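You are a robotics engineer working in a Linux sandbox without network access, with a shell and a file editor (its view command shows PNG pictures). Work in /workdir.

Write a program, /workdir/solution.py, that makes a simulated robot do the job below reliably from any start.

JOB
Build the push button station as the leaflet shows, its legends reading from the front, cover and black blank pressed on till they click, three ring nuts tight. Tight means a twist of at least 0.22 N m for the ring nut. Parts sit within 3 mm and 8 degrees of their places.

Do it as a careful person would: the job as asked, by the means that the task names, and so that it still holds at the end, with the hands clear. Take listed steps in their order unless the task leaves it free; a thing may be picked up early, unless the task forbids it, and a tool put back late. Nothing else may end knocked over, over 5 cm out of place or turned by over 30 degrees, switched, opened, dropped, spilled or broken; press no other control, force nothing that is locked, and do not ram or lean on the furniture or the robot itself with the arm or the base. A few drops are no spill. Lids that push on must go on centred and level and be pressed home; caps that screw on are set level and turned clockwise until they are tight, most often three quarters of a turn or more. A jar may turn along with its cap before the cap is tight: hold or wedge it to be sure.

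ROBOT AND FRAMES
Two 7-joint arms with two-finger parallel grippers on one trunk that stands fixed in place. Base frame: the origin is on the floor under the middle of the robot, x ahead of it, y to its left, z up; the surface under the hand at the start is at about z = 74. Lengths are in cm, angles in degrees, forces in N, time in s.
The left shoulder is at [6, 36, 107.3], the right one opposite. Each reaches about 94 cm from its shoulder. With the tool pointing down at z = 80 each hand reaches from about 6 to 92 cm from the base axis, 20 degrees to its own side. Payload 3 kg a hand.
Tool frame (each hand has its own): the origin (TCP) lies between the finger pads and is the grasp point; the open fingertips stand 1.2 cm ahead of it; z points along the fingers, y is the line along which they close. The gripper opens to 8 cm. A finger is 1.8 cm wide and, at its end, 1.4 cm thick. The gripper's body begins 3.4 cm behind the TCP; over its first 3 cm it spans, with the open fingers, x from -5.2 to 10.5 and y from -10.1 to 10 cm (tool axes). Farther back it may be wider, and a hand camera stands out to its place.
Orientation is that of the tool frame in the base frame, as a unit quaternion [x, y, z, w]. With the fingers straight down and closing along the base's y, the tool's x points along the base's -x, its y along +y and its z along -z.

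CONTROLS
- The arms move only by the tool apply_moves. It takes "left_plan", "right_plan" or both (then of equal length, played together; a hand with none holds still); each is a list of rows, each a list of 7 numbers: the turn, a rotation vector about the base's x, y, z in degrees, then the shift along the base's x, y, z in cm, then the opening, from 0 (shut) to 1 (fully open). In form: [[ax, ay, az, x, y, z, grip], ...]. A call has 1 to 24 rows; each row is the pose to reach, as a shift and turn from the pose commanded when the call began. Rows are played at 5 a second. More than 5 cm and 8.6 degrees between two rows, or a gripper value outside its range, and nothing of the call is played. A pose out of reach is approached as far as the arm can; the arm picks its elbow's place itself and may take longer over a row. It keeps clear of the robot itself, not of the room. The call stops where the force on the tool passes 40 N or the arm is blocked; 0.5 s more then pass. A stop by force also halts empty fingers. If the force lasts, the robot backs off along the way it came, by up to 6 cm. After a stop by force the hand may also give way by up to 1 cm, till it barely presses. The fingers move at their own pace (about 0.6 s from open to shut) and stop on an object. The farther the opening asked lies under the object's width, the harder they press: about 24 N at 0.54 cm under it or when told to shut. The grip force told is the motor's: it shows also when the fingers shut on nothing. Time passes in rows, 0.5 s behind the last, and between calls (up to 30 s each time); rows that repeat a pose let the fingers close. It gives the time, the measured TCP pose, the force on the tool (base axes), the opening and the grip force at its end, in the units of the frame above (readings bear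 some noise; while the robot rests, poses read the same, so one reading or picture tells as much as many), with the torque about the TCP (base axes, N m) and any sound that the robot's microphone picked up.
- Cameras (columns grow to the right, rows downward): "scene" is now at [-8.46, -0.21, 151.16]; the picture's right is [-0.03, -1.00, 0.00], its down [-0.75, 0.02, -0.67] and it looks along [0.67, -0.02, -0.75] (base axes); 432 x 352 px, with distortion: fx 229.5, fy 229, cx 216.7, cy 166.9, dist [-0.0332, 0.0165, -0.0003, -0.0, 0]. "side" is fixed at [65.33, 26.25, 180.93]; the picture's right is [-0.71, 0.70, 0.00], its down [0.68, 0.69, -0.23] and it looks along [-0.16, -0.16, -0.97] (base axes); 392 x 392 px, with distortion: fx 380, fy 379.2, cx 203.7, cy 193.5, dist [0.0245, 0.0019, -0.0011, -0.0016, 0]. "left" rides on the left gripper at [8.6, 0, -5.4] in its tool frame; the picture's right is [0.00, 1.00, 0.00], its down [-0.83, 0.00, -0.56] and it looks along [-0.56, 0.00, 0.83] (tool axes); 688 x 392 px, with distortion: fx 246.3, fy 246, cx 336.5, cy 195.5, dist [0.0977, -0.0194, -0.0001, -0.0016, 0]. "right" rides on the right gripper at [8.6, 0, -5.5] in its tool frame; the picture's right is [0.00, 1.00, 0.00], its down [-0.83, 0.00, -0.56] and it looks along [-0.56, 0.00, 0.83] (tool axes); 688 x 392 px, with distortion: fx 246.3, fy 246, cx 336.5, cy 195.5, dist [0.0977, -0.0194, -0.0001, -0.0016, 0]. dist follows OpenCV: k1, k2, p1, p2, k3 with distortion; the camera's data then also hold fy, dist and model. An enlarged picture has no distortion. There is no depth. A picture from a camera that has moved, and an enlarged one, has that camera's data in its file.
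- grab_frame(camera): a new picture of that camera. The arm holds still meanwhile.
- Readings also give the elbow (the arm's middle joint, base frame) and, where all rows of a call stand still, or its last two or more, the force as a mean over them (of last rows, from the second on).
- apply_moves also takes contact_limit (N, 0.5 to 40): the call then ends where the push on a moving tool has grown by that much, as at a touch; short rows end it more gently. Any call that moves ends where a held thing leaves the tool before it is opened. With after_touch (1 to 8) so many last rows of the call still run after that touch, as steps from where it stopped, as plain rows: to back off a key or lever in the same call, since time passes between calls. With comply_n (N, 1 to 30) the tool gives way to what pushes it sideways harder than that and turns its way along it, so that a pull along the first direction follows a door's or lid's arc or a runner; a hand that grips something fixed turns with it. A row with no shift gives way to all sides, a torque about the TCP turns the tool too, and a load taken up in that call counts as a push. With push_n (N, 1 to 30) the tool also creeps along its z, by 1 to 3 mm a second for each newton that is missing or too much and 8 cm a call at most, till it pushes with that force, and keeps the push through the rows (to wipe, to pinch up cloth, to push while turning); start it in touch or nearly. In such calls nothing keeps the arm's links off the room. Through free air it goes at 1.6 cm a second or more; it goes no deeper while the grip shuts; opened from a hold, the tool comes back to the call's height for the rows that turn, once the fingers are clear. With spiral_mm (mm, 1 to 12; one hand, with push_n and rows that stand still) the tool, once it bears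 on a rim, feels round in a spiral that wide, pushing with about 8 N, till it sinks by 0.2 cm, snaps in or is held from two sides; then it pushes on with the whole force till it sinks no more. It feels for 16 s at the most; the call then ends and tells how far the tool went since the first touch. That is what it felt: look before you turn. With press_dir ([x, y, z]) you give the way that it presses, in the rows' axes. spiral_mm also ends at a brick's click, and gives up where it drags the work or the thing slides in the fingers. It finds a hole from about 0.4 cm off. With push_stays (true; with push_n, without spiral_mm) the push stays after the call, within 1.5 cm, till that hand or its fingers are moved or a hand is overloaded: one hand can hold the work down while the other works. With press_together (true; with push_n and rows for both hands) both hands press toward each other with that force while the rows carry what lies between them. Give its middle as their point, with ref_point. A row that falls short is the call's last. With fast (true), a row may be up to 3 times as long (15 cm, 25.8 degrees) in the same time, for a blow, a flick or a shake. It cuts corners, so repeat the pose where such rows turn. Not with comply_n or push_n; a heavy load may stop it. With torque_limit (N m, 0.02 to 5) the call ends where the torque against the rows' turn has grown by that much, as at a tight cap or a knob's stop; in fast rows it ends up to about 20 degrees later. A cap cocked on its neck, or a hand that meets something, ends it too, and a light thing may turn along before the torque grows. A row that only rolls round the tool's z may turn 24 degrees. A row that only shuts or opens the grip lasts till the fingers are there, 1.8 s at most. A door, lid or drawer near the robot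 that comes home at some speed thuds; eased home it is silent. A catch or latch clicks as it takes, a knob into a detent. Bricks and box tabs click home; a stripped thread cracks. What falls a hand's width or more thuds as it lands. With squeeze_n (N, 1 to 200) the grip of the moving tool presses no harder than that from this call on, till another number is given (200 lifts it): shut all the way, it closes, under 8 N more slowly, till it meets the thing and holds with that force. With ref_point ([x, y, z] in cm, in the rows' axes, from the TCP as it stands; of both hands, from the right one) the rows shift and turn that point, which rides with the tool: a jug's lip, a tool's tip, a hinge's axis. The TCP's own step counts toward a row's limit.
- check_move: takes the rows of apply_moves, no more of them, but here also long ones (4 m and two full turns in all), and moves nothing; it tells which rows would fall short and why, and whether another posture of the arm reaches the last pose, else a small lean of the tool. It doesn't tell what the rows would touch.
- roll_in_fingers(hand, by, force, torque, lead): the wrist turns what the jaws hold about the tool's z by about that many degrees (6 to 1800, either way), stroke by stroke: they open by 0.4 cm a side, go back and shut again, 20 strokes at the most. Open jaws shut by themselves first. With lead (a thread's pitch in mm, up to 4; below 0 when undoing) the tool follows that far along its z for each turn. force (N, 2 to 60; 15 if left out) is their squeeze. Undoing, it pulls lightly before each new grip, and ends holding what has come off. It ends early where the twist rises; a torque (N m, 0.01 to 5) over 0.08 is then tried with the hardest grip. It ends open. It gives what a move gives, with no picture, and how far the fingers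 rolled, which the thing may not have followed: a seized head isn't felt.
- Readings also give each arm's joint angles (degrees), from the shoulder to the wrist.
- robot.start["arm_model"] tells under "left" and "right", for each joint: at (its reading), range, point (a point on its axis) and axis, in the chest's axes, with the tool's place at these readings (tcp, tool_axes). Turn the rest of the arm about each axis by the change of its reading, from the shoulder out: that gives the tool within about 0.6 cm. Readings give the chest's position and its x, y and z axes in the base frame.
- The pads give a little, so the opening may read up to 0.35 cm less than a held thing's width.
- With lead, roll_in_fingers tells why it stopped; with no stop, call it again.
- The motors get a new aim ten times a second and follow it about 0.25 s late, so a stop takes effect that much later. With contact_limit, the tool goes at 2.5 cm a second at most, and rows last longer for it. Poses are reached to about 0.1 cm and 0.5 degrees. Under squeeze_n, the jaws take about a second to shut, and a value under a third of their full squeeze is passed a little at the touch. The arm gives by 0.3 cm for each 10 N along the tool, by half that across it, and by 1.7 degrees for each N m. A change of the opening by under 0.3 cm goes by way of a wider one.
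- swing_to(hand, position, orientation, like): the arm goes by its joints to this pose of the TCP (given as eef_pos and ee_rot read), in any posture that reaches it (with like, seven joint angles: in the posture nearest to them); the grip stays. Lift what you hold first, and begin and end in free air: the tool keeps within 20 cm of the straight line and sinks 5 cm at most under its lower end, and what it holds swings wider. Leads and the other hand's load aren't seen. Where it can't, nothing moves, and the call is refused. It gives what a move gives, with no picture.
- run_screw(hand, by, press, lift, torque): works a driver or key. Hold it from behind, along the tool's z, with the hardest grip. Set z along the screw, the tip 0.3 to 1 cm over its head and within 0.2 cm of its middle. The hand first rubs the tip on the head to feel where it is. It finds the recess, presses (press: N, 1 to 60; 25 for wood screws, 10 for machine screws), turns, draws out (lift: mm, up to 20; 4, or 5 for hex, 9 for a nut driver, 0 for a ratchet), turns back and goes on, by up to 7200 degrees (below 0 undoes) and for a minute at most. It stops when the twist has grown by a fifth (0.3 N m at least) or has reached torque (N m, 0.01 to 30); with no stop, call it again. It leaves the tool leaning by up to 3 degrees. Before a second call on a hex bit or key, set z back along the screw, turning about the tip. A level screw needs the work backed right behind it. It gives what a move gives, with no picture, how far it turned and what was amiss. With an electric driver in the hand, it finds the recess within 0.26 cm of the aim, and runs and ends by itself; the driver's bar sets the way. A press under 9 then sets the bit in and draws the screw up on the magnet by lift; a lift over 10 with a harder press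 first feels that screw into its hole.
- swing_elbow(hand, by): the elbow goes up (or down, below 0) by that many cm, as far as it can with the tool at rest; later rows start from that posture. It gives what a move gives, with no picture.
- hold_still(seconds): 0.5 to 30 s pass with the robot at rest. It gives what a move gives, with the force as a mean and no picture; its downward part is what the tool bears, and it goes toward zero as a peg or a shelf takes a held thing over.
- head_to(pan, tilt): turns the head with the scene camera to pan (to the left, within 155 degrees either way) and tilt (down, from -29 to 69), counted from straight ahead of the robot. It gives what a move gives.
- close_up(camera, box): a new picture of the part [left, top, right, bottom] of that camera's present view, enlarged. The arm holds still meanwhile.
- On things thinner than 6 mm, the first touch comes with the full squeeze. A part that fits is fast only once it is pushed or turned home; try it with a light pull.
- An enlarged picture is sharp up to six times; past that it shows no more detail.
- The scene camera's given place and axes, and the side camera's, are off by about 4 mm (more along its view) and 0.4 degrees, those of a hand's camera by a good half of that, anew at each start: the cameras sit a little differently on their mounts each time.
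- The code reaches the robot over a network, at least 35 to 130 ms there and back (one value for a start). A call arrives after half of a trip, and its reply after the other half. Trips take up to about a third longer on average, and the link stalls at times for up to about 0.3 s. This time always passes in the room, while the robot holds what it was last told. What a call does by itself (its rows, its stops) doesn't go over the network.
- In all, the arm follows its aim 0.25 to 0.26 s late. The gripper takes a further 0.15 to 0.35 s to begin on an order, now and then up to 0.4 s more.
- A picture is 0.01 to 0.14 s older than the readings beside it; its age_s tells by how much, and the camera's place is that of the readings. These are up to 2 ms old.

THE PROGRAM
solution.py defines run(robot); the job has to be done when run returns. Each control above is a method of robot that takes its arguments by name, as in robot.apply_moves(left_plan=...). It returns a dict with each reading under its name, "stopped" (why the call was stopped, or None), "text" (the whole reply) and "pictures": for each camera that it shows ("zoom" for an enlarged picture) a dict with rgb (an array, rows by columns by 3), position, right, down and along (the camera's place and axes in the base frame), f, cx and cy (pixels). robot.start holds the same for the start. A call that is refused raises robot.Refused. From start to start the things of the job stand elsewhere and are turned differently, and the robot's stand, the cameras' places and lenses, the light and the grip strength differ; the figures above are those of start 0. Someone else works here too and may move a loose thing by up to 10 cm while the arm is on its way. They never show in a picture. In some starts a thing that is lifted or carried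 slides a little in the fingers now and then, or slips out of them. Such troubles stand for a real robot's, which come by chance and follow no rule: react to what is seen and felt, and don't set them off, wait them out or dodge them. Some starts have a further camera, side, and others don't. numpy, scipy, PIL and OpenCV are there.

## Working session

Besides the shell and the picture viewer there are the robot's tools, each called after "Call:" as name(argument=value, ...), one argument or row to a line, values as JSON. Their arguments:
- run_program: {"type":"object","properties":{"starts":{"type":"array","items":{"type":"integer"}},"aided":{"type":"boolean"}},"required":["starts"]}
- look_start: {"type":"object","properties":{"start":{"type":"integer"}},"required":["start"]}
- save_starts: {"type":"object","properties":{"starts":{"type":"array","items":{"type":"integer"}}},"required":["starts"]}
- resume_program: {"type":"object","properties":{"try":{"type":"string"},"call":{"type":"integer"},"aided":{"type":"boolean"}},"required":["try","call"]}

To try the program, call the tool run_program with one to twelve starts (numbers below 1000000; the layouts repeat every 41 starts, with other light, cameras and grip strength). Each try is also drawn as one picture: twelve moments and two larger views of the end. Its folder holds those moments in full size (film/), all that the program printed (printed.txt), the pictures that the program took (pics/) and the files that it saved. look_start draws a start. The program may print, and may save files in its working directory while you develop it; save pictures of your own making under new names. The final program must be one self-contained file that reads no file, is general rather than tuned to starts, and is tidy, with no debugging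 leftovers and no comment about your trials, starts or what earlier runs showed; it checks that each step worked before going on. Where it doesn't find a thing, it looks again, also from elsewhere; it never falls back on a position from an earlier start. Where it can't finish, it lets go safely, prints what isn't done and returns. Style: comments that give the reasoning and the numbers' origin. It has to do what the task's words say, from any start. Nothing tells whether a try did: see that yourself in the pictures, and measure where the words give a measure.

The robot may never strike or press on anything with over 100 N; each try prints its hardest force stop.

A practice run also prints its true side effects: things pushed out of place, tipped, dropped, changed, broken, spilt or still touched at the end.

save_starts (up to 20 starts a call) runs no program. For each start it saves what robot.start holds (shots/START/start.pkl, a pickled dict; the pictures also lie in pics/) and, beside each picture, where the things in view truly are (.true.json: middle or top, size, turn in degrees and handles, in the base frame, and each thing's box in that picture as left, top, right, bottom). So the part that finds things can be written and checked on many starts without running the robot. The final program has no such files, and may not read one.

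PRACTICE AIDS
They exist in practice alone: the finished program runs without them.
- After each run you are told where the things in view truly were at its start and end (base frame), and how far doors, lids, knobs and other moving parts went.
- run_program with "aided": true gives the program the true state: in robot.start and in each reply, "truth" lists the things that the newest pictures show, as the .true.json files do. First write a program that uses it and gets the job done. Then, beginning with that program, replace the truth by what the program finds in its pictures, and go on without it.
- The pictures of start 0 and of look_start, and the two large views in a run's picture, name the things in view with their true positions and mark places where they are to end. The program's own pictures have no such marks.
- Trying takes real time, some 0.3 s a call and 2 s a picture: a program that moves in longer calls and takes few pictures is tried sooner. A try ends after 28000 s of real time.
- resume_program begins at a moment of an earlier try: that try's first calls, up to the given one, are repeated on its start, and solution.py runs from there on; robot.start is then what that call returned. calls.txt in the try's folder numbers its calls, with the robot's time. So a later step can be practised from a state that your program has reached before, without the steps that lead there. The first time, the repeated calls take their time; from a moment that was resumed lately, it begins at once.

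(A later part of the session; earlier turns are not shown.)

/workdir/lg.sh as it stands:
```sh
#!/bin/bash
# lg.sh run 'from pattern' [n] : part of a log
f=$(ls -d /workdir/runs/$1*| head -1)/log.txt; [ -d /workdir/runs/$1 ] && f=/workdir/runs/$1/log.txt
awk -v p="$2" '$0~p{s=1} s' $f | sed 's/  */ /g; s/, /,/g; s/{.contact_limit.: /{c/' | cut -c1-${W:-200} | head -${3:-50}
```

Call:
run_program(
  starts=[0,1,2,3,4,5,7,8,9,10,11,12],
  aided=true,
)

```text
start 0: the program ran to its end; ended at 1019 s after 421 calls; force stops 0; side effects: none; picture: runs/026_start0/film.png
truly, at the start (base frame, cm): white button operator middle [72.9, 17.4, 77.8], turned -37.0 degrees; white legend plate middle [44.0, -28.0, 75.9], turned -90.0 degrees; green button operator middle [59.9, 38.2, 75.9], turned 148.0 degrees; green legend plate middle [44.0, -35.0, 75.9], turned -90.0 degrees; red button operator middle [72.6, 1.2, 77.4], turned 103.0 degrees; red legend plate middle [44.0, -21.0, 75.9], turned -90.0 degrees; station cover middle [64.8, -3.0, 76.5], turned -90.0 degrees; ring nut middle [55.0, -22.5, 75.4], turned -90.0 degrees; ring nut middle [60.4, -25.2, 75.4], turned -172.0 degrees; ring nut middle [53.7, -28.5, 75.4], turned -166.0 degrees; black hole blank middle [63.1, 17.6, 75.7], turned 47.0 degrees; station box middle [53.0, -2.0, 76.8], turned -90.0 degrees; green kit board middle [54.0, -3.0, 75.0], turned -90.0 degrees; leaflet middle [92.4, 0.6, 87.3], turned -107.0 degrees; blue work shirt middle [66.7, -52.7, 78.4]
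truly, at the end (base frame, cm): white button operator middle [52.6, 6.7, 79.0], turned -92.0 degrees; white legend plate middle [53.1, 6.7, 79.9], turned -90.0 degrees; green button operator middle [52.6, 0.2, 79.0], turned 88.0 degrees; green legend plate middle [53.2, 0.2, 79.9], turned -90.0 degrees; red button operator middle [52.6, -6.3, 79.0], turned 88.0 degrees; red legend plate middle [53.2, -6.3, 79.9], turned -90.0 degrees; station cover middle [53.0, -3.0, 79.1], turned -90.0 degrees; ring nut middle [52.6, 0.2, 80.6], turned -149.0 degrees; ring nut middle [52.6, 6.7, 80.6], turned 77.0 degrees; ring nut middle [52.6, -6.3, 80.6], turned 167.0 degrees; black hole blank middle [52.6, -12.8, 79.9], turned -47.0 degrees
Setback: the red plate does not go in
Setback: the fingers shut to 0.0 cm on the red plate
The station is built.
t 1018.6 wall 1138

start 1: the program ran to its end; ended at 963 s after 392 calls; force stops 0; side effects: none; picture: runs/026_start1/film.png
truly, at the start (base frame, cm): white button operator middle [51.5, 36.5, 77.4], turned -93.0 degrees; white legend plate middle [39.0, -28.0, 75.9], turned -90.0 degrees; green button operator middle [48.7, 20.3, 78.3], turned -69.0 degrees; green legend plate middle [39.0, -35.0, 75.9], turned -90.0 degrees; red button operator middle [38.0, 17.2, 78.3], turned -69.0 degrees; red legend plate middle [39.0, -21.0, 75.9], turned -90.0 degrees; station cover middle [59.8, -3.0, 76.5], turned -90.0 degrees; ring nut middle [50.4, -24.1, 75.4], turned 81.0 degrees; ring nut middle [56.8, -27.6, 75.4], turned 158.0 degrees; ring nut middle [50.0, -34.9, 75.4], turned -90.0 degrees; black hole blank middle [61.9, 18.1, 75.7], turned -52.0 degrees; station box middle [48.0, -2.0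, 76.8], turned -90.0 degrees; green kit board middle [49.0, -3.0, 75.0], turned -90.0 degrees
truly, at the end (base frame, cm): white button operator middle [47.6, 6.7, 79.0], turned -92.0 degrees; white legend plate middle [48.2, 6.7, 79.9], turned -90.0 degrees; green button operator middle [47.5, 0.2, 79.0], turned -92.0 degrees; green legend plate middle [48.1, 0.2, 79.9], turned -90.0 degrees; red button operator middle [47.6, -6.3, 79.0], turned -92.0 degrees; red legend plate middle [48.1, -6.3, 79.9], turned -90.0 degrees; station cover middle [47.9, -3.1, 79.1], turned -90.0 degrees; ring nut middle [47.6, -6.3, 80.6], turned -12.0 degrees; ring nut middle [47.6, 6.7, 80.6], turned -103.0 degrees; ring nut middle [47.5, 0.2, 80.6], turned -57.0 degrees; black hole blank middle [47.5, -12.8, 79.9], turned 178.0 degrees; orange relay middle [56.9, -82.2, 77.7], turned -90.0 degrees; blue work shirt middle [61.7, -52.7, 78.4]
Setback: the green operator slipped out of the fingers
Setback: the red operator is no longer where it was
Setback: the green nut slipped out of the fingers
The station is built.
t 962.8 wall 1103

start 2: the program ran to its end; ended at 930 s after 371 calls; force stops 0; side effects: none; picture: runs/026_start2/film.png
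truly, at the start (base frame, cm): white button operator middle [34.0, -9.3, 78.3], turned 158.0 degrees; white legend plate middle [39.0, -33.0, 75.9], turned -90.0 degrees; green button operator middle [37.5, 14.3, 78.3], turned 52.0 degrees; green legend plate middle [39.0, -40.0, 75.9], turned -90.0 degrees; red button operator middle [54.6, 25.1, 78.3], turned -167.0 degrees; red legend plate middle [39.0, -26.0, 75.9], turned -90.0 degrees; station cover middle [59.8, -8.0, 76.5], turned -90.0 degrees; ring nut middle [50.0, -27.5, 75.4], turned -90.0 degrees; ring nut middle [55.0, -33.7, 75.4], turned -90.0 degrees; ring nut middle [48.7, -41.1, 75.4], turned -166.0 degrees; black hole blank middle [58.7, 12.4, 75.7], turned -7.0 degrees; station box middle [48.0, -7.0, 76.8], turned -90.0 degrees; green kit board middle [49.0, -8.0, 75.0], turned -90.0 degrees; leaflet middle [85.4, -11.4, 87.3], turned -84.0 degrees; blue work shirt middle [61.7, -57.7, 78.4]
truly, at the end (base frame, cm): white button operator middle [47.5, 1.7, 79.0], turned -92.0 degrees; white legend plate middle [48.1, 1.7, 79.9], turned -90.0 degrees; green button operator middle [47.5, -4.8, 79.0], turned -2.0 degrees; green legend plate middle [48.1, -4.8, 79.9], turned -90.0 degrees; red button operator middle [47.5, -11.3, 79.0], turned 178.0 degrees; red legend plate middle [48.1, -11.3, 79.9], turned -90.0 degrees; station cover middle [47.9, -8.0, 79.1], turned -90.0 degrees; ring nut middle [47.5, -4.8, 80.6], turned 164.0 degrees; ring nut middle [47.5, 1.7, 80.6], turned -105.0 degrees; ring nut middle [47.5, -11.3, 80.6], turned -149.0 degrees; black hole blank middle [47.5, -17.8, 79.9], turned 90.0 degrees; blue work shirt middle [61.7, -57.7, 78.4]
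Setback: the fingers shut to 0.0 cm on the white nut
The station is built.
t 930.1 wall 1052

start 3: the program ran to its end; ended at 955 s after 368 calls; force stops 0; side effects: none; picture: runs/026_start3/film.png
truly, at the start (base frame, cm): white button operator middle [38.1, 13.8, 78.3], turned 2.0 degrees; white legend plate middle [44.0, -28.0, 75.9], turned -90.0 degrees; green button operator middle [74.8, 19.6, 77.4], turned 3.0 degrees; green legend plate middle [44.0, -35.0, 75.9], turned -90.0 degrees; red button operator middle [75.8, 29.8, 77.4], turned 145.0 degrees; red legend plate middle [44.0, -21.0, 75.9], turned -90.0 degrees; station cover middle [64.8, -3.0, 76.5], turned -90.0 degrees; ring nut middle [55.0, -22.5, 75.4], turned -90.0 degrees; ring nut middle [60.0, -28.7, 75.4], turned -90.0 degrees; ring nut middle [55.0, -34.9, 75.4], turned -90.0 degrees; black hole blank middle [65.0, 17.0, 75.7], turned -90.0 degrees; station box middle [53.0, -2.0, 76.8], turned -90.0 degrees; green kit board middle [54.0, -3.0, 75.0], turned -90.0 degrees
truly, at the end (base frame, cm): white button operator middle [52.6, 6.8, 79.0], turned -92.0 degrees; white legend plate middle [53.2, 6.8, 79.9], turned -90.0 degrees; green button operator middle [52.6, 0.3, 79.0], turned -2.0 degrees; green legend plate middle [53.2, 0.3, 79.9], turned -89.0 degrees; red button operator middle [52.6, -6.3, 79.0], turned 89.0 degrees; red legend plate middle [53.2, -6.2, 79.9], turned -89.0 degrees; station cover middle [53.0, -3.0, 79.1], turned -90.0 degrees; ring nut middle [52.6, 0.3, 80.6], turned -147.0 degrees; ring nut middle [52.6, 6.8, 80.6], turned -104.0 degrees; ring nut middle [52.6, -6.3, 80.6], turned 167.0 degrees; black hole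 blank middle [52.6, -12.7, 79.9], turned -178.0 degrees
Setback: the green operator slipped out of the fingers
Setback: the white plate slipped out of the fingers
The station is built.
t 955.0 wall 1033

start 4: the program ran to its end; ended at 1129 s after 479 calls; force stops 0; side effects: none; picture: runs/026_start4/film.png
truly, at the start (base frame, cm): white button operator middle [41.9, 25.6, 78.3], turned 163.0 degrees; white legend plate middle [44.0, -23.0, 75.9], turned -90.0 degrees; green button operator middle [39.0, 33.7, 78.3], turned -31.0 degrees; green legend plate middle [44.0, -30.0, 75.9], turned -90.0 degrees; red button operator middle [56.4, 25.3, 78.3], turned 151.0 degrees; red legend plate middle [44.0, -16.0, 75.9], turned -90.0 degrees; station cover middle [64.8, 2.0, 76.5], turned -90.0 degrees; ring nut middle [53.8, -15.9, 75.4], turned 14.0 degrees; ring nut middle [60.0, -23.7, 75.4], turned -90.0 degrees; ring nut middle [55.0, -29.9, 75.4], turned -90.0 degrees; black hole blank middle [63.2, 20.1, 75.7], turned -4.0 degrees; station box middle [53.0, 3.0, 76.8], turned -90.0 degrees; green kit board middle [54.0, 2.0, 75.0], turned -90.0 degrees; leaflet middle [88.3, 2.7, 87.3], turned -75.0 degrees
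truly, at the end (base frame, cm): white button operator middle [52.6, 11.7, 79.0], turned 178.0 degrees; white legend plate middle [53.2, 11.7, 79.9], turned -90.0 degrees; green button operator middle [52.6, 5.2, 79.0], turned -92.0 degrees; green legend plate middle [53.1, 5.3, 79.9], turned -89.0 degrees; red button operator middle [52.5, -1.3, 79.0], turned 88.0 degrees; red legend plate middle [53.1, -1.3, 79.9], turned -90.0 degrees; station cover middle [53.0, 2.0, 79.1], turned -90.0 degrees; ring nut middle [52.5, -1.3, 80.6], turned -103.0 degrees; ring nut middle [52.6, 11.7, 80.6], turned -15.0 degrees; ring nut middle [52.6, 5.2, 80.6], turned -150.0 degrees; black hole blank middle [52.6, -7.8, 79.9], turned 141.0 degrees; orange relay middle [61.9, -77.2, 77.7], turned -90.0 degrees
Setback: the red nut is not to be made out in the fingers
Setback: the red nut is not to be made out in the fingers
Setback: the red nut is no longer where it was
Setback: the red nut is not to be made out in the fingers
The station is built.
t 1128.8 wall 1272

start 5: the program ran to its end; ended at 782 s after 323 calls; force stops 0; side effects: none; picture: runs/026_start5/film.png
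truly, at the start (base frame, cm): white button operator middle [35.8, 10.7, 77.4], turned -94.0 degrees; white legend plate middle [44.0, -23.0, 75.9], turned -90.0 degrees; green button operator middle [39.3, 35.6, 78.3], turned -164.0 degrees; green legend plate middle [44.0, -30.0, 75.9], turned -90.0 degrees; red button operator middle [48.4, 24.9, 78.3], turned -90.0 degrees; red legend plate middle [44.0, -16.0, 75.9], turned -90.0 degrees; station cover middle [65.4, -0.1, 76.5], turned 80.0 degrees; ring nut middle [55.0, -17.5, 75.4], turned -90.0 degrees; ring nut middle [60.0, -23.7, 75.4], turned -90.0 degrees; ring nut middle [55.0, -29.9, 75.4], turned -90.0 degrees; black hole blank middle [66.4, 20.5, 75.7], turned -136.0 degrees; station box middle [53.0, 3.0, 76.8], turned -90.0 degrees; green kit board middle [54.0, 2.0, 75.0], turned -90.0 degrees
truly, at the end (base frame, cm): white button operator middle [52.6, 11.7, 79.0], turned -2.0 degrees; white legend plate middle [53.2, 11.7, 79.9], turned -89.0 degrees; green button operator middle [52.6, 5.2, 79.0], turned 178.0 degrees; green legend plate middle [53.1, 5.2, 79.9], turned -90.0 degrees; red button operator middle [52.5, -1.3, 79.0], turned -92.0 degrees; red legend plate middle [53.1, -1.3, 79.9], turned -91.0 degrees; station cover middle [52.9, 2.0, 79.1], turned -90.0 degrees; ring nut middle [52.6, 11.7, 80.6], turned -57.0 degrees; ring nut middle [52.5, -1.3, 80.6], turned -146.0 degrees; ring nut middle [52.6, 5.2, 80.6], turned -146.0 degrees; black hole blank middle [52.5, -7.8, 79.9], turned -72.0 degrees; orange relay middle [61.9, -77.2, 77.7], turned -90.0 degrees
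The station is built.
t 781.9 wall 882

start 7: the program ran to its end; ended at 880 s after 343 calls; force stops 0; side effects: none; picture: runs/026_start7/film.png
truly, at the start (base frame, cm): white button operator middle [42.3, 16.4, 78.3], turned -107.0 degrees; white legend plate middle [39.0, -43.0, 75.9], turned -90.0 degrees; green button operator middle [40.3, -9.8, 78.3], turned -155.0 degrees; green legend plate middle [39.0, -50.0, 75.9], turned -90.0 degrees; red button operator middle [44.5, 1.5, 78.3], turned 57.0 degrees; red legend plate middle [39.0, -36.0, 75.9], turned -90.0 degrees; station cover middle [59.8, -18.0, 76.5], turned -90.0 degrees; ring nut middle [50.0, -37.5, 75.4], turned -90.0 degrees; ring nut middle [55.0, -43.7, 75.4], turned -90.0 degrees; ring nut middle [51.8, -50.6, 75.4], turned -69.0 degrees; black hole blank middle [60.0, 2.0, 75.7], turned -90.0 degrees; station box middle [48.0, -17.0, 76.8], turned -90.0 degrees; green kit board middle [49.0, -18.0, 75.0], turned -90.0 degrees; leaflet middle [78.5, -5.5, 87.3], turned -92.0 degrees
truly, at the end (base frame, cm): white button operator middle [47.5, -8.3, 79.0], turned 178.0 degrees; white legend plate middle [48.1, -8.3, 79.9], turned -90.0 degrees; green button operator middle [47.5, -14.8, 79.0], turned 178.0 degrees; green legend plate middle [48.1, -14.8, 79.9], turned -91.0 degrees; red button operator middle [47.5, -21.3, 79.0], turned -2.0 degrees; red legend plate middle [48.1, -21.3, 79.9], turned -90.0 degrees; station cover middle [47.9, -18.1, 79.1], turned -90.0 degrees; ring nut middle [47.5, -8.3, 80.6], turned 165.0 degrees; ring nut middle [47.5, -14.8, 80.6], turned -152.0 degrees; ring nut middle [47.5, -21.3, 80.6], turned -150.0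 degrees; black hole blank middle [47.4, -27.8, 79.9], turned -175.0 degrees; blue work shirt middle [61.7, -67.7, 78.4]
The station is built.
t 880.4 wall 982

start 8: the program did not end by itself; ended at 11 s after 8 calls; force stops 0; side effects: none; picture: runs/026_start8/film.png
truly, at the start (base frame, cm): white button operator middle [35.8, -9.9, 77.4], turned 12.0 degrees; white legend plate middle [44.0, -33.0, 75.9], turned -90.0 degrees; green button operator middle [69.4, 31.9, 77.4], turned 66.0 degrees; green legend plate middle [44.0, -40.0, 75.9], turned -90.0 degrees; red button operator middle [43.5, 7.9, 78.3], turned -96.0 degrees; red legend plate middle [44.0, -26.0, 75.9], turned -90.0 degrees; station cover middle [65.7, -7.7, 76.5], turned -78.0 degrees; ring nut middle [55.0, -27.5, 75.4], turned -90.0 degrees; ring nut middle [59.2, -33.0, 75.4], turned 77.0 degrees; ring nut middle [55.0, -39.9, 75.4], turned -90.0 degrees; black hole blank middle [65.0, 12.0, 75.7], turned -90.0 degrees; station box middle [53.0, -7.0, 76.8], turned -90.0 degrees; green kit board middle [54.0, -8.0, 75.0], turned -90.0 degrees
truly, at the end (base frame, cm): white button operator middle [35.8, -9.9, 77.4], turned 12.0 degrees; white legend plate middle [44.0, -33.0, 75.9], turned -90.0 degrees; green button operator middle [69.4, 31.9, 77.4], turned 66.0 degrees; green legend plate middle [44.0, -40.0, 75.9], turned -90.0 degrees; red button operator middle [43.5, 7.9, 78.3], turned -96.0 degrees; red legend plate middle [44.0, -26.0, 75.9], turned -90.0 degrees; station cover middle [65.7, -7.7, 76.5], turned -78.0 degrees; ring nut middle [55.0, -27.5, 75.4], turned -90.0 degrees; ring nut middle [59.2, -33.0, 75.4], turned 77.0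 degrees; ring nut middle [55.0, -39.9, 75.4], turned -90.0 degrees; black hole blank middle [65.0, 12.0, 75.7], turned -90.0 degrees

start 9: the program ran to its end; ended at 943 s after 373 calls; force stops 0; side effects: none; picture: runs/026_start9/film.png
truly, at the start (base frame, cm): white button operator middle [32.2, -18.1, 78.3], turned 85.0 degrees; white legend plate middle [34.0, -43.0, 75.9], turned -90.0 degrees; green button operator middle [65.4, 14.6, 75.9], turned -123.0 degrees; green legend plate middle [34.0, -50.0, 75.9], turned -90.0 degrees; red button operator middle [35.5, 14.1, 78.3], turned 166.0 degrees; red legend plate middle [34.0, -36.0, 75.9], turned -90.0 degrees; station cover middle [54.8, -18.0, 76.5], turned -90.0 degrees; ring nut middle [45.0, -37.5, 75.4], turned -90.0 degrees; ring nut middle [50.0, -43.7, 75.4], turned -90.0 degrees; ring nut middle [45.0, -49.9, 75.4], turned -90.0 degrees; black hole blank middle [55.0, 2.0, 75.7], turned -90.0 degrees; leaflet middle [74.0, -31.0, 87.3], turned -93.0 degrees; blue work shirt middle [56.7, -67.7, 78.4]; station box middle [43.0, -17.0, 76.8], turned -90.0 degrees; green kit board middle [44.0, -18.0, 75.0], turned -90.0 degrees
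truly, at the end (base frame, cm): white button operator middle [42.5, -8.3, 79.0], turned -2.0 degrees; white legend plate middle [43.1, -8.2, 79.9], turned -89.0 degrees; green button operator middle [42.5, -14.8, 79.0], turned 88.0 degrees; green legend plate middle [43.1, -14.8, 79.9], turned -90.0 degrees; red button operator middle [42.5, -21.2, 79.0], turned 88.0 degrees; red legend plate middle [43.1, -21.2, 79.9], turned -90.0 degrees; station cover middle [42.9, -18.0, 79.1], turned -90.0 degrees; ring nut middle [42.5, -8.3, 80.6], turned -147.0 degrees; ring nut middle [42.5, -14.8, 80.6], turned -148.0 degrees; ring nut middle [42.5, -21.2, 80.6], turned 166.0 degrees; black hole blank middle [42.5, -27.8, 79.9], turned -176.0 degrees; blue work shirt middle [56.7, -67.7, 78.4]
Setback: the green operator slipped out of the fingers
The station is built.
t 942.8 wall 1042

start 10: the program ran to its end; ended at 946 s after 391 calls; force stops 0; side effects: none; picture: runs/026_start10/film.png
truly, at the start (base frame, cm): white button operator middle [41.8, 19.0, 78.3], turned -180.0 degrees; white legend plate middle [44.0, -33.0, 75.9], turned -90.0 degrees; green button operator middle [65.1, 33.8, 77.4], turned 92.0 degrees; green legend plate middle [44.0, -40.0, 75.9], turned -90.0 degrees; red button operator middle [41.8, -11.1, 78.3], turned -138.0 degrees; red legend plate middle [44.0, -26.0, 75.9], turned -90.0 degrees; station cover middle [64.8, -8.0, 76.5], turned -90.0 degrees; ring nut middle [55.0, -27.5, 75.4], turned -90.0 degrees; ring nut middle [60.0, -33.7, 75.4], turned -90.0 degrees; ring nut middle [53.5, -38.4, 75.4], turned 145.0 degrees; black hole blank middle [63.0, 12.2, 75.7], turned 26.0 degrees; leaflet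 middle [86.0, -7.9, 87.3], turned -91.0 degrees; station box middle [53.0, -7.0, 76.8], turned -90.0 degrees; green kit board middle [54.0, -8.0, 75.0], turned -90.0 degrees
truly, at the end (base frame, cm): white button operator middle [52.5, 1.8, 79.0], turned 88.0 degrees; white legend plate middle [53.1, 1.8, 79.9], turned -90.0 degrees; green button operator middle [52.5, -4.7, 79.0], turned 88.0 degrees; green legend plate middle [53.1, -4.7, 79.9], turned -91.0 degrees; red button operator middle [52.5, -11.2, 79.0], turned -92.0 degrees; red legend plate middle [53.1, -11.2, 79.9], turned -90.0 degrees; station cover middle [52.9, -8.0, 79.1], turned -90.0 degrees; ring nut middle [52.5, 1.8, 80.6], turned -144.0 degrees; ring nut middle [52.5, -4.7, 80.6], turned -104.0 degrees; ring nut middle [52.5, -11.2, 80.6], turned 76.0 degrees; black hole blank middle [52.5, -17.7, 79.9], turned -133.0 degrees
Setback: the blank slipped out of the fingers
The station is built.
t 946.3 wall 1016

start 11: the program ran to its end; ended at 1586 s after 566 calls; force stops 0; side effects: none; picture: runs/026_start11/film.png
truly, at the start (base frame, cm): white button operator middle [36.8, 16.2, 78.3], turned -47.0 degrees; white legend plate middle [39.0, -33.0, 75.9], turned -90.0 degrees; green button operator middle [37.7, 9.4, 78.3], turned 125.0 degrees; green legend plate middle [39.0, -40.0, 75.9], turned -90.0 degrees; red button operator middle [62.5, 22.7, 78.3], turned 36.0 degrees; red legend plate middle [39.0, -26.0, 75.9], turned -90.0 degrees; station cover middle [59.8, -8.0, 76.5], turned -90.0 degrees; ring nut middle [50.0, -27.5, 75.4], turned -90.0 degrees; ring nut middle [55.0, -33.7, 75.4], turned -90.0 degrees; ring nut middle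 [50.0, -39.9, 75.4], turned -90.0 degrees; black hole blank middle [58.9, 13.5, 75.7], turned 140.0 degrees; station box middle [48.0, -7.0, 76.8], turned -90.0 degrees; green kit board middle [49.0, -8.0, 75.0], turned -90.0 degrees; leaflet middle [77.4, 2.7, 87.3], turned -87.0 degrees
truly, at the end (base frame, cm): white button operator middle [46.6, 1.8, 79.0], turned -179.0 degrees; white legend plate middle [47.3, 1.9, 79.9], turned -88.0 degrees; green button operator middle [46.9, -4.7, 79.0], turned 91.0 degrees; green legend plate middle [47.5, -4.6, 79.9], turned -87.0 degrees; red button operator middle [47.2, -11.2, 79.0], turned 1.0 degrees; red legend plate middle [47.8, -11.1, 79.9], turned -88.0 degrees; station cover middle [47.5, -7.9, 79.1], turned -88.0 degrees; ring nut middle [46.9, -4.7, 80.6], turned -145.0 degrees; ring nut middle [46.6, 1.8, 80.6], turned -101.0 degrees; ring nut middle [47.2, -11.2, 80.6], turned -58.0 degrees; black hole blank middle [58.9, 13.5, 75.7], turned 140.0 degrees; blue work shirt middle [61.7, -57.7, 78.4]
Setback: the white nut did not get tight
Setback: the green nut did not get tight
Setback: the red nut is no longer where it was
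Setback: the red nut did not get tight
Setback: found no way to take the red nut
Setback: found no way to take the red nut
Setback: found no way to take the red nut
Setback: found no way to take the red nut
Setback: found no way to take the red nut
Setback: a finger met something on the way to the red nut
Gave up: a finger met something on the way to the red nut
Not done: red nut, blank
t 1585.6 wall 1812

start 12: the program ran to its end; ended at 847 s after 334 calls; force stops 0; side effects: none; picture: runs/026_start12/film.png
truly, at the start (base frame, cm): white button operator middle [57.8, 29.8, 78.3], turned -97.0 degrees; white legend plate middle [34.0, -23.0, 75.9], turned -90.0 degrees; green button operator middle [40.3, 35.5, 78.3], turned 140.0 degrees; green legend plate middle [34.0, -30.0, 75.9], turned -90.0 degrees; red button operator middle [35.8, -8.4, 78.3], turned 21.0 degrees; red legend plate middle [34.0, -16.0, 75.9], turned -90.0 degrees; station cover middle [54.8, 2.0, 76.5], turned -90.0 degrees; ring nut middle [43.3, -16.2, 75.4], turned -30.0 degrees; ring nut middle [50.0, -23.7, 75.4], turned -90.0 degrees; ring nut middle [45.0, -29.9, 75.4], turned -90.0 degrees; black hole blank middle [55.0, 22.0, 75.7], turned -90.0 degrees; station box middle [43.0, 3.0, 76.8], turned -90.0 degrees; leaflet middle [76.3, 12.9, 87.3], turned -95.0 degrees; green kit board middle [44.0, 2.0, 75.0], turned -90.0 degrees; blue work shirt middle [56.7, -47.7, 78.4]
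truly, at the end (base frame, cm): white button operator middle [42.6, 11.8, 79.0], turned -92.0 degrees; white legend plate middle [43.1, 11.8, 79.9], turned -90.0 degrees; green button operator middle [42.6, 5.3, 79.0], turned 88.0 degrees; green legend plate middle [43.1, 5.2, 79.9], turned -89.0 degrees; red button operator middle [42.6, -1.2, 79.0], turned 88.0 degrees; red legend plate middle [43.2, -1.2, 79.9], turned -90.0 degrees; station cover middle [43.0, 2.0, 79.1], turned -90.0 degrees; ring nut middle [42.6, 11.8, 80.6], turned -14.0 degrees; ring nut middle [42.6, 5.3, 80.6], turned -13.0 degrees; ring nut middle [42.6, -1.2, 80.6], turned 166.0 degrees; black hole blank middle [42.6, -7.7, 79.9], turned 175.0 degrees; orange relay middle [51.9, -77.2, 77.7], turned -90.0 degrees; blue topped relay middle [51.9, -83.8, 77.7], turned -90.0 degrees; blue work shirt middle [56.7, -47.7, 78.4]; grey timer middle [58.5, -77.2, 77.9], turned -90.0 degrees
The station is built.
t 847.4 wall 943
```

```bash
cd /workdir; ls runs/026_start8; cat runs/026_start8/printed.txt; cat runs/026_start8/calls.txt; cat runs/026_start8/log.txt | cut -c1-200
```

```text
calls.txt
film
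film.png
fits.pkl
log.txt
pics
printed.txt
solution.py
v004.png
1 4.2 s apply_moves
2 8.3 s apply_moves
3 9.4 s head_to
4 10.5 s hold_still
5 10.5 s close_up
6 10.6 s close_up
7 10.6 s close_up
8 10.7 s close_up
[0 0s] SURVEY (wall 0)
[1 4s]   travel.move l 18  [ 29.03  62.81 105.37] y0.0 l0.0 F [-0.1, -0.1, 0.5] Tz 0.02 w 8.02 J [-22, -38, -26, 153, -18, 62, -35]  
[2 8s]   travel.move r 18  [ 28.87 -63.03 105.18] y0.0 l0.0 F [0.5, 0.8, 0.1] Tz 0.0 w 8.02 J [-18, -39, -30, 153, -21, 63, -32]  
[8 10s]   sight#1 leaflet v4 [0.7, 0.05] [88.13 -1.83 88.13] h12.1 t62.6 
[8 10s]   sight#2 box v4 [0.68] [53.11 -8.02 74.95] h-0.2 t0.0 
[8 10s]   sight#3 cover v4 [0.77] [66.17 -7.78 75.43] h11.3 t0.8 err [ 0.47 -0.06 -0.1 ] true y-78.0 t0
[8 10s]   sight#4 white operator v4 [0.71, 0.21] [35.96 -9.98 73.92] h10.3 t0.6 err [ 0.13 -0.07 -0.08] true y12.0 t0
[8 10s]   sight#5 green operator v4 [0.64] [69.79 32.14 74.01] h66.3 t0.9 err [0.34 0.23 0.01] true y66.0 t0
[8 10s]   sight#6 red operator v4 [0.65] [43.72  7.97 74.95] h172.8 t0.7 err [0.17 0.07 0.04] true y-96.0 t0
[8 10s]   sight#7 white plate v4 [0.82] [ 44.24 -33.35  75.74] h0.3 t0.1 err [ 0.24 -0.35 -0.02] true y-90.0 t0
[8 10s]   sight#8 green plate v4 [0.62] [ 44.09 -40.27  75.96] h0.1 t0.4 err [ 0.09 -0.27  0.2 ] true y-90.0 t0
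```

```bash
cd /workdir; W=330 ./lg.sh 026_start11 'FASTEN white nut' 400 | grep -E 'roll|text|SETBACK|FASTEN|FIT|plan|heard|hunt#' | head -60
```

```text
[242 396s] FASTEN white nut right (wall 413)
[244 453s] roll 720 [47.56,1.66,81.65] {'stopped': None,'t': 453.4,'fingers rolled': 720.0,'strokes': 6} w 5.76
[245 492s] roll 720 [47.58,1.68,81.55] {'stopped': 'it has come off its thread and is still held','t': 492.3,'fingers rolled': 348.0,'strokes': 5} w 4.02
[245 492s] text t: 492.3 | left_eef_pos: [29.06,63.0,105.17] | left_ee_rot: [-0.002,1.0,0.003,0.003] | left_wrist_force: [-0.4,-0.2,0.0] | left_ft_torque: [0.02,0.01,0.02] | left_gripper_width: 5.16 | left_finger_force: 0.1 | left_joint angles: [-37.0,-34.6,-12.0,154.2,-7.9,59.6,-42.8] | left_elbow: [-3.92,30.47,137.96] | right_
[246 496s] roll 720 [47.57,1.67,81.54] {'stopped': 'it has come off its thread and is still held','t': 495.8,'heard': 'snap','fingers rolled': 21.0,'strokes': 1} w 3.93
[246 496s] text t: 495.8 | left_eef_pos: [29.06,63.0,105.16] | left_ee_rot: [-0.002,1.0,0.003,0.003] | left_wrist_force: [0.3,-0.7,0.0] | left_ft_torque: [0.02,0.01,0.01] | left_gripper_width: 5.16 | left_finger_force: 0.0 | left_joint angles: [-37.0,-34.6,-12.0,154.2,-7.9,59.6,-42.8] | left_elbow: [-3.92,30.47,137.96] | right_e
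[247 503s] roll 720 [47.49,1.75,81.55] {'stopped': 'it has come off its thread and is still held','t': 502.9,'fingers rolled': 84.0,'strokes': 2} w 3.8
[247 503s] text t: 502.9 | left_eef_pos: [29.03,63.03,105.16] | left_ee_rot: [-0.002,1.0,0.003,0.003] | left_wrist_force: [0.2,-0.1,-0.1] | left_ft_torque: [-0.02,-0.03,0.01] | left_gripper_width: 5.16 | left_finger_force: 0.1 | left_joint angles: [-37.0,-34.6,-12.0,154.2,-7.9,59.6,-42.8] | left_elbow: [-3.92,30.47,137.96] | rig
[250 507s] SETBACK Setback the white nut did not get tight
[250 507s] FIT white nut (wall 546)
[259 519s] hunt#114 white nut v[44,45,46] [0.46,0.46,0.45,0.42,0.4,0.36,0.31,0.29] [47.58 1.63 80.08] h33.4 t1.0 err [-0.03 -0.06 -0.02] true y-101.0 t0
[261 519s] plan right pick [47.56 1.65 81.46] y78.4 l1.0 w 3.8 place ('[47.63 1.67 81.43] y135.2 l0.0',0) FINAL
[267 548s] FASTEN white nut right (wall 591)
[269 562s] roll 720 [47.58,1.7,81.44] {'stopped': 'the twist at the wrist rose to the torque asked for','t': 561.7,'fingers rolled': 1.0,'strokes': 2} w 5.75
[273 565s] FIT green nut (wall 611)
[277 569s] plan right pick [ 49.93 -27.52 76.37] y90.7 l1.1 w 3.8 place ('[47.55 -4.86 81.43] y44.9 l0.0',0) FINAL
[295 598s] FASTEN green nut right (wall 643)
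[297 655s] roll 720 [47.56,-4.83,81.52] {'stopped': None,'t': 654.8,'fingers rolled': 720.0,'strokes': 6} w 5.78
[298 692s] roll 720 [47.59,-4.84,81.49] {'stopped': 'it has come off its thread and is still held','t': 692.0,'fingers rolled': 358.0,'strokes': 5} w 3.96
[298 692s] text t: 692.0 | left_eef_pos: [29.06,62.99,105.17] | left_ee_rot: [-0.002,1.0,0.004,0.003] | left_wrist_force: [0.3,0.1,0.1] | left_ft_torque: [0.02,-0.03,0.01] | left_gripper_width: 5.16 | left_finger_force: 0.0 | left_joint angles: [-36.9,-34.6,-12.0,154.2,-7.9,59.6,-42.7] | left_elbow: [-3.92,30.47,137.96] | right_
[299 699s] roll 720 [47.6,-4.8,81.45] {'stopped': 'it has come off its thread and is still held','t': 698.9,'heard': 'pop','fingers rolled': 115.0,'strokes': 2} w 4.0
[299 699s] text t: 698.9 | left_eef_pos: [29.04,63.04,105.15] | left_ee_rot: [-0.002,1.0,0.003,0.003] | left_wrist_force: [0.1,1.1,-0.4] | left_ft_torque: [-0.05,-0.03,-0.02] | left_gripper_width: 5.16 | left_finger_force: 0.1 | left_joint angles: [-36.9,-34.6,-12.0,154.2,-7.9,59.6,-42.7] | left_elbow: [-3.92,30.47,137.96] | rig
[300 714s] roll 720 [47.59,-4.77,81.42] {'stopped': 'it has come off its thread and is still held','t': 714.3,'fingers rolled': 88.0,'strokes': 2} w 3.95
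[300 714s] text t: 714.3 | left_eef_pos: [29.04,63.04,105.15] | left_ee_rot: [-0.002,1.0,0.003,0.003] | left_wrist_force: [0.3,0.0,0.1] | left_ft_torque: [-0.03,-0.01,0.04] | left_gripper_width: 5.16 | left_finger_force: 0.1 | left_joint angles: [-36.9,-34.6,-12.0,154.2,-7.9,59.6,-42.7] | left_elbow: [-4.04,31.04,137.8] | right_
[301 716s] let_go.open r 1 [47.6 -4.77 81.41] y69.2 l0.8 F [0.6,-0.2,0.1] Tz -0.02 w 4.05 {'heard': 'snap'}
[303 719s] SETBACK Setback the green nut did not get tight
[303 719s] FIT green nut (wall 787)
[312 732s] hunt#134 white nut v[52,53,54] [0.42,0.39,0.35,0.33,0.3,0.29,0.27,0.25] [47.53 -4.87 80.09] h36.3 t0.4 err [-0.07 -0.07 -0.01] true y-146.0 t0
[313 732s] plan right pick [47.53 -4.86 81.47] y81.3 l0.4 w 3.8 place ('[47.57 -4.87 81.43] y45.2 l0.0',0) FINAL
[318 762s] FASTEN green nut right (wall 837)
[320 776s] roll 720 [47.54,-4.91,81.33] {'stopped': 'the twist at the wrist rose to the torque asked for','t': 776.4,'fingers rolled': 1.0,'strokes': 2} w 5.8
[324 781s] FIT red nut (wall 862)
[328 784s] plan right pick [ 49.97 -39.94 76.3 ] y88.7 l0.1 w 3.8 place ('[ 47.57 -11.36 81.43] y0.2 l0.0',0) FINAL
[330 790s] SETBACK Setback the red nut is no longer where it was
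[331 793s] FIT red nut (wall 872)
[341 809s] hunt#147 white nut v[59,60,61] [0.57,0.57,0.55,0.55,0.55,0.54,0.54,0.02] [ 55.15 -39.47 74.91] h-47.3 t0.9 err [ 0.06 -0.07 0.01] true y-93.0 t0
[342 809s] plan right pick [ 55.17 -39.46 76.29] y-47.3 l0.9 w 3.8 place ('[ 47.37 -11.18 81.43] y0.8 l0.0',0) FINAL
[362 856s] FASTEN red nut right (wall 940)
[364 914s] roll 720 [47.55,-11.3,81.59] {'stopped': None,'t': 914.3,'fingers rolled': 720.0,'strokes': 6} w 5.75
[365 968s] roll 720 [47.56,-11.3,81.47] {'stopped': 'it has come off its thread and is still held','t': 967.6,'fingers rolled': 369.0,'strokes': 6} w 3.75
[365 968s] text t: 967.6 | left_eef_pos: [29.07,62.99,105.17] | left_ee_rot: [-0.002,1.0,0.004,0.003] | left_wrist_force: [0.1,-0.7,-0.1] | left_ft_torque: [-0.03,0.0,0.0] | left_gripper_width: 5.16 | left_finger_force: 0.0 | left_joint angles: [-36.8,-34.6,-12.1,154.2,-8.0,59.6,-42.6] | left_elbow: [-4.04,31.04,137.8] | right_e
[366 983s] roll 720 [47.57,-11.33,81.43] {'stopped': 'it has come off its thread and is still held','t': 982.7,'fingers rolled': 149.0,'strokes': 3} w 3.99
[366 983s] text t: 982.7 | left_eef_pos: [29.06,63.02,105.15] | left_ee_rot: [-0.002,1.0,0.002,0.002] | left_wrist_force: [-1.0,-0.3,0.4] | left_ft_torque: [-0.03,-0.03,0.0] | left_gripper_width: 5.16 | left_finger_force: 0.1 | left_joint angles: [-36.8,-34.6,-12.1,154.2,-8.0,59.6,-42.6] | left_elbow: [-4.04,31.04,137.8] | right
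[367 1032s] roll 720 [47.59,-11.26,81.77] {'stopped': 'it has come off its thread and is still held','t': 1031.5,'fingers rolled': 220.0,'strokes': 3} w 3.76
[367 1032s] text t: 1031.5 | left_eef_pos: [29.07,62.99,105.17] | left_ee_rot: [-0.002,1.0,0.004,0.003] | left_wrist_force: [-0.7,0.4,-0.2] | left_ft_torque: [0.01,-0.01,-0.02] | left_gripper_width: 5.16 | left_finger_force: 0.1 | left_joint angles: [-36.8,-34.6,-12.1,154.2,-8.0,59.6,-42.6] | left_elbow: [-4.04,31.04,137.8] | ri
[370 1036s] SETBACK Setback the red nut did not get tight
[370 1036s] FIT red nut (wall 1185)
[379 1049s] hunt#159 white nut v[64,65,66] [0.41,0.38,0.37,0.37,0.35,0.31,0.29,0.29] [59.35 -0.73 74.65] h-28.3 t132.0 err [11.76 -2.81 -6.28] true y-103.0 t0
[401 1117s] hunt#164 white nut v[67,68,69] [0.32,0.31,0.31,0.31,0.27,0.26,0.23,0.02] [69.52 3.58 76.76] h10.2 t71.3 err [21.76 2.33 -3.68] true y-103.0 t0
[421 1172s] hunt#169 white nut v[70,71,72] [0.31,0.29,0.28,0.28,0.26,0.14,0.13,0.03] [68.94 6.88 75.67] h-86.9 t90.9 err [20.84 5.15 -4.93] true y-103.0 t0
[437 1217s] hunt#175 white nut v[73,74,75] [0.42,0.36,0.33,0.29,0.26,0.25,0.22,0.02] [71.21 -0.62 82.21] h-118.5 t150.1 err [23.36 -2.28 1.17] true y-103.0 t0
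[437 1217s] SETBACK Setback found no way to take the red nut
[437 1217s] FIT red nut (wall 1379)
[446 1244s] hunt#180 white nut v[76,77,78] [0.49,0.48,0.34,0.33,0.32,0.31,0.31,0.29] [68.94 3.27 74.19] h-99.1 t109.2 err [20.87 1.54 -6.57] true y-103.0 t0
[463 1286s] hunt#185 white nut v[79,80,81] [0.37,0.35,0.31,0.27,0.27,0.26,0.24,0.22,0.03] [68.16 10.68 76.94] h-58.2 t83.2 err [21.95 8.84 -3.6 ] true y-101.0 t0
[481 1331s] hunt#191 white nut v[82,83,84] [0.43,0.42,0.3,0.3,0.29,0.28,0.19,0.04] [71.21 -0.47 81.63] h27.5 t26.5 err [24.71 -2.36 1.48] true y-101.0 t0
[481 1331s] SETBACK Setback found no way to take the red nut
[481 1331s] FIT red nut (wall 1506)
[490 1358s] hunt#196 white nut v[85,86,87] [0.47,0.46,0.46,0.44,0.41,0.4,0.35,0.3] [70.36 -0.47 81.44] h70.4 t59.1 err [24.08 -2.35 1.1 ] true y-101.0 t0
[490 1358s] SETBACK Setback found no way to take the red nut
```

```bash
cd /workdir; for d in runs/026_start*; do echo $d; grep -E '^\[[0-9]+ [0-9]+s\]   roll' $d/log.txt | sed -E "s/.*roll 720 \[[0-9.-]+, [0-9.-]+, ([0-9.]+)\].*'stopped': ('[^']*'|None).*'fingers rolled': ([0-9.]+), 'strokes': ([0-9]+).* w ([0-9.]+)/\1 \2 \3 \4/; s/'the twist at the wrist rose to the torque asked for'/TQ/; s/'it has come off its thread and is still held'/OFF/" | tr '\n' '|'; echo; done; (/usr/bin/time -v ./py reg.py 026_start8 2>&1 | grep -E 'start8|Maximum res|Elapsed'); free -m
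```

```text
runs/026_start0
81.66 None 720.0 6|81.63 OFF 364.0 5|81.67 TQ 2.0 2|81.72 None 720.0 6|81.67 TQ 363.0 5|81.62 None 720.0 6|81.64 TQ 360.0 5|
runs/026_start1
81.68 None 720.0 5|81.67 TQ 352.0 4|82.02 None 720.0 6|81.98 TQ 363.0 5|81.71 None 720.0 6|81.76 TQ 374.0 5|
runs/026_start10
82.11 None 720.0 6|82.09 TQ 388.0 5|81.59 None 720.0 6|81.56 TQ 361.0 5|81.83 None 720.0 6|81.74 TQ 370.0 5|
runs/026_start11
81.65 None 720.0 6|81.55 OFF 348.0 5|81.54 OFF 21.0 1|81.55 OFF 84.0 2|81.44 TQ 1.0 2|81.52 None 720.0 6|81.49 OFF 358.0 5|81.45 OFF 115.0 2|81.42 OFF 88.0 2|81.33 TQ 1.0 2|81.59 None 720.0 6|81.47 OFF 369.0 6|81.43 OFF 149.0 3|81.77 OFF 220.0 3|
runs/026_start12
82.01 None 720.0 5|82.02 OFF 341.0 4|82.02 TQ 63.0 2|81.67 None 720.0 5|81.6 TQ 352.0 4|81.52 None 720.0 6|81.42 OFF 359.0 5|81.44 TQ 2.0 2|
runs/026_start2
81.65 None 720.0 6|81.63 OFF 348.0 5|81.68 TQ 12.0 2|81.74 None 720.0 6|81.69 OFF 358.0 5|81.68 TQ 11.0 2|82.2 None 720.0 6|82.08 TQ 454.0 5|
runs/026_start3
81.62 None 720.0 6|81.51 OFF 364.0 5|81.54 TQ 1.0 2|81.72 None 720.0 6|81.76 OFF 348.0 5|81.75 TQ 21.0 2|81.53 None 720.0 6|81.49 OFF 369.0 5|81.51 TQ 2.0 2|
runs/026_start4
81.69 None 720.0 5|81.69 TQ 343.0 4|81.68 None 720.0 6|81.68 OFF 364.0 5|81.73 TQ 2.0 2|81.68 None 720.0 6|81.62 TQ 361.0 5|
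runs/026_start5
81.55 None 720.0 5|81.44 TQ 342.0 4|81.62 None 720.0 6|81.54 TQ 378.0 5|81.58 None 720.0 6|81.56 TQ 375.0 5|
runs/026_start7
81.71 None 720.0 6|81.61 OFF 344.0 5|81.62 OFF 1.0 2|81.64 TQ 2.0 2|82.15 None 720.0 6|82.03 TQ 474.0 7|81.57 None 720.0 6|81.56 OFF 354.0 5|81.58 TQ 2.0 2|
runs/026_start8

runs/026_start9
81.63 None 720.0 6|81.6 TQ 359.0 5|81.6 None 720.0 6|81.56 OFF 344.0 5|81.58 TQ 2.0 2|81.63 OFF 431.0 4|81.47 OFF 410.0 3|81.37 OFF 234.0 4|81.36 TQ 1.0 2|
               total        used        free      shared  buff/cache   available
Mem:            3987         353        3411          13         448        3633
Swap:              0           0           0
```

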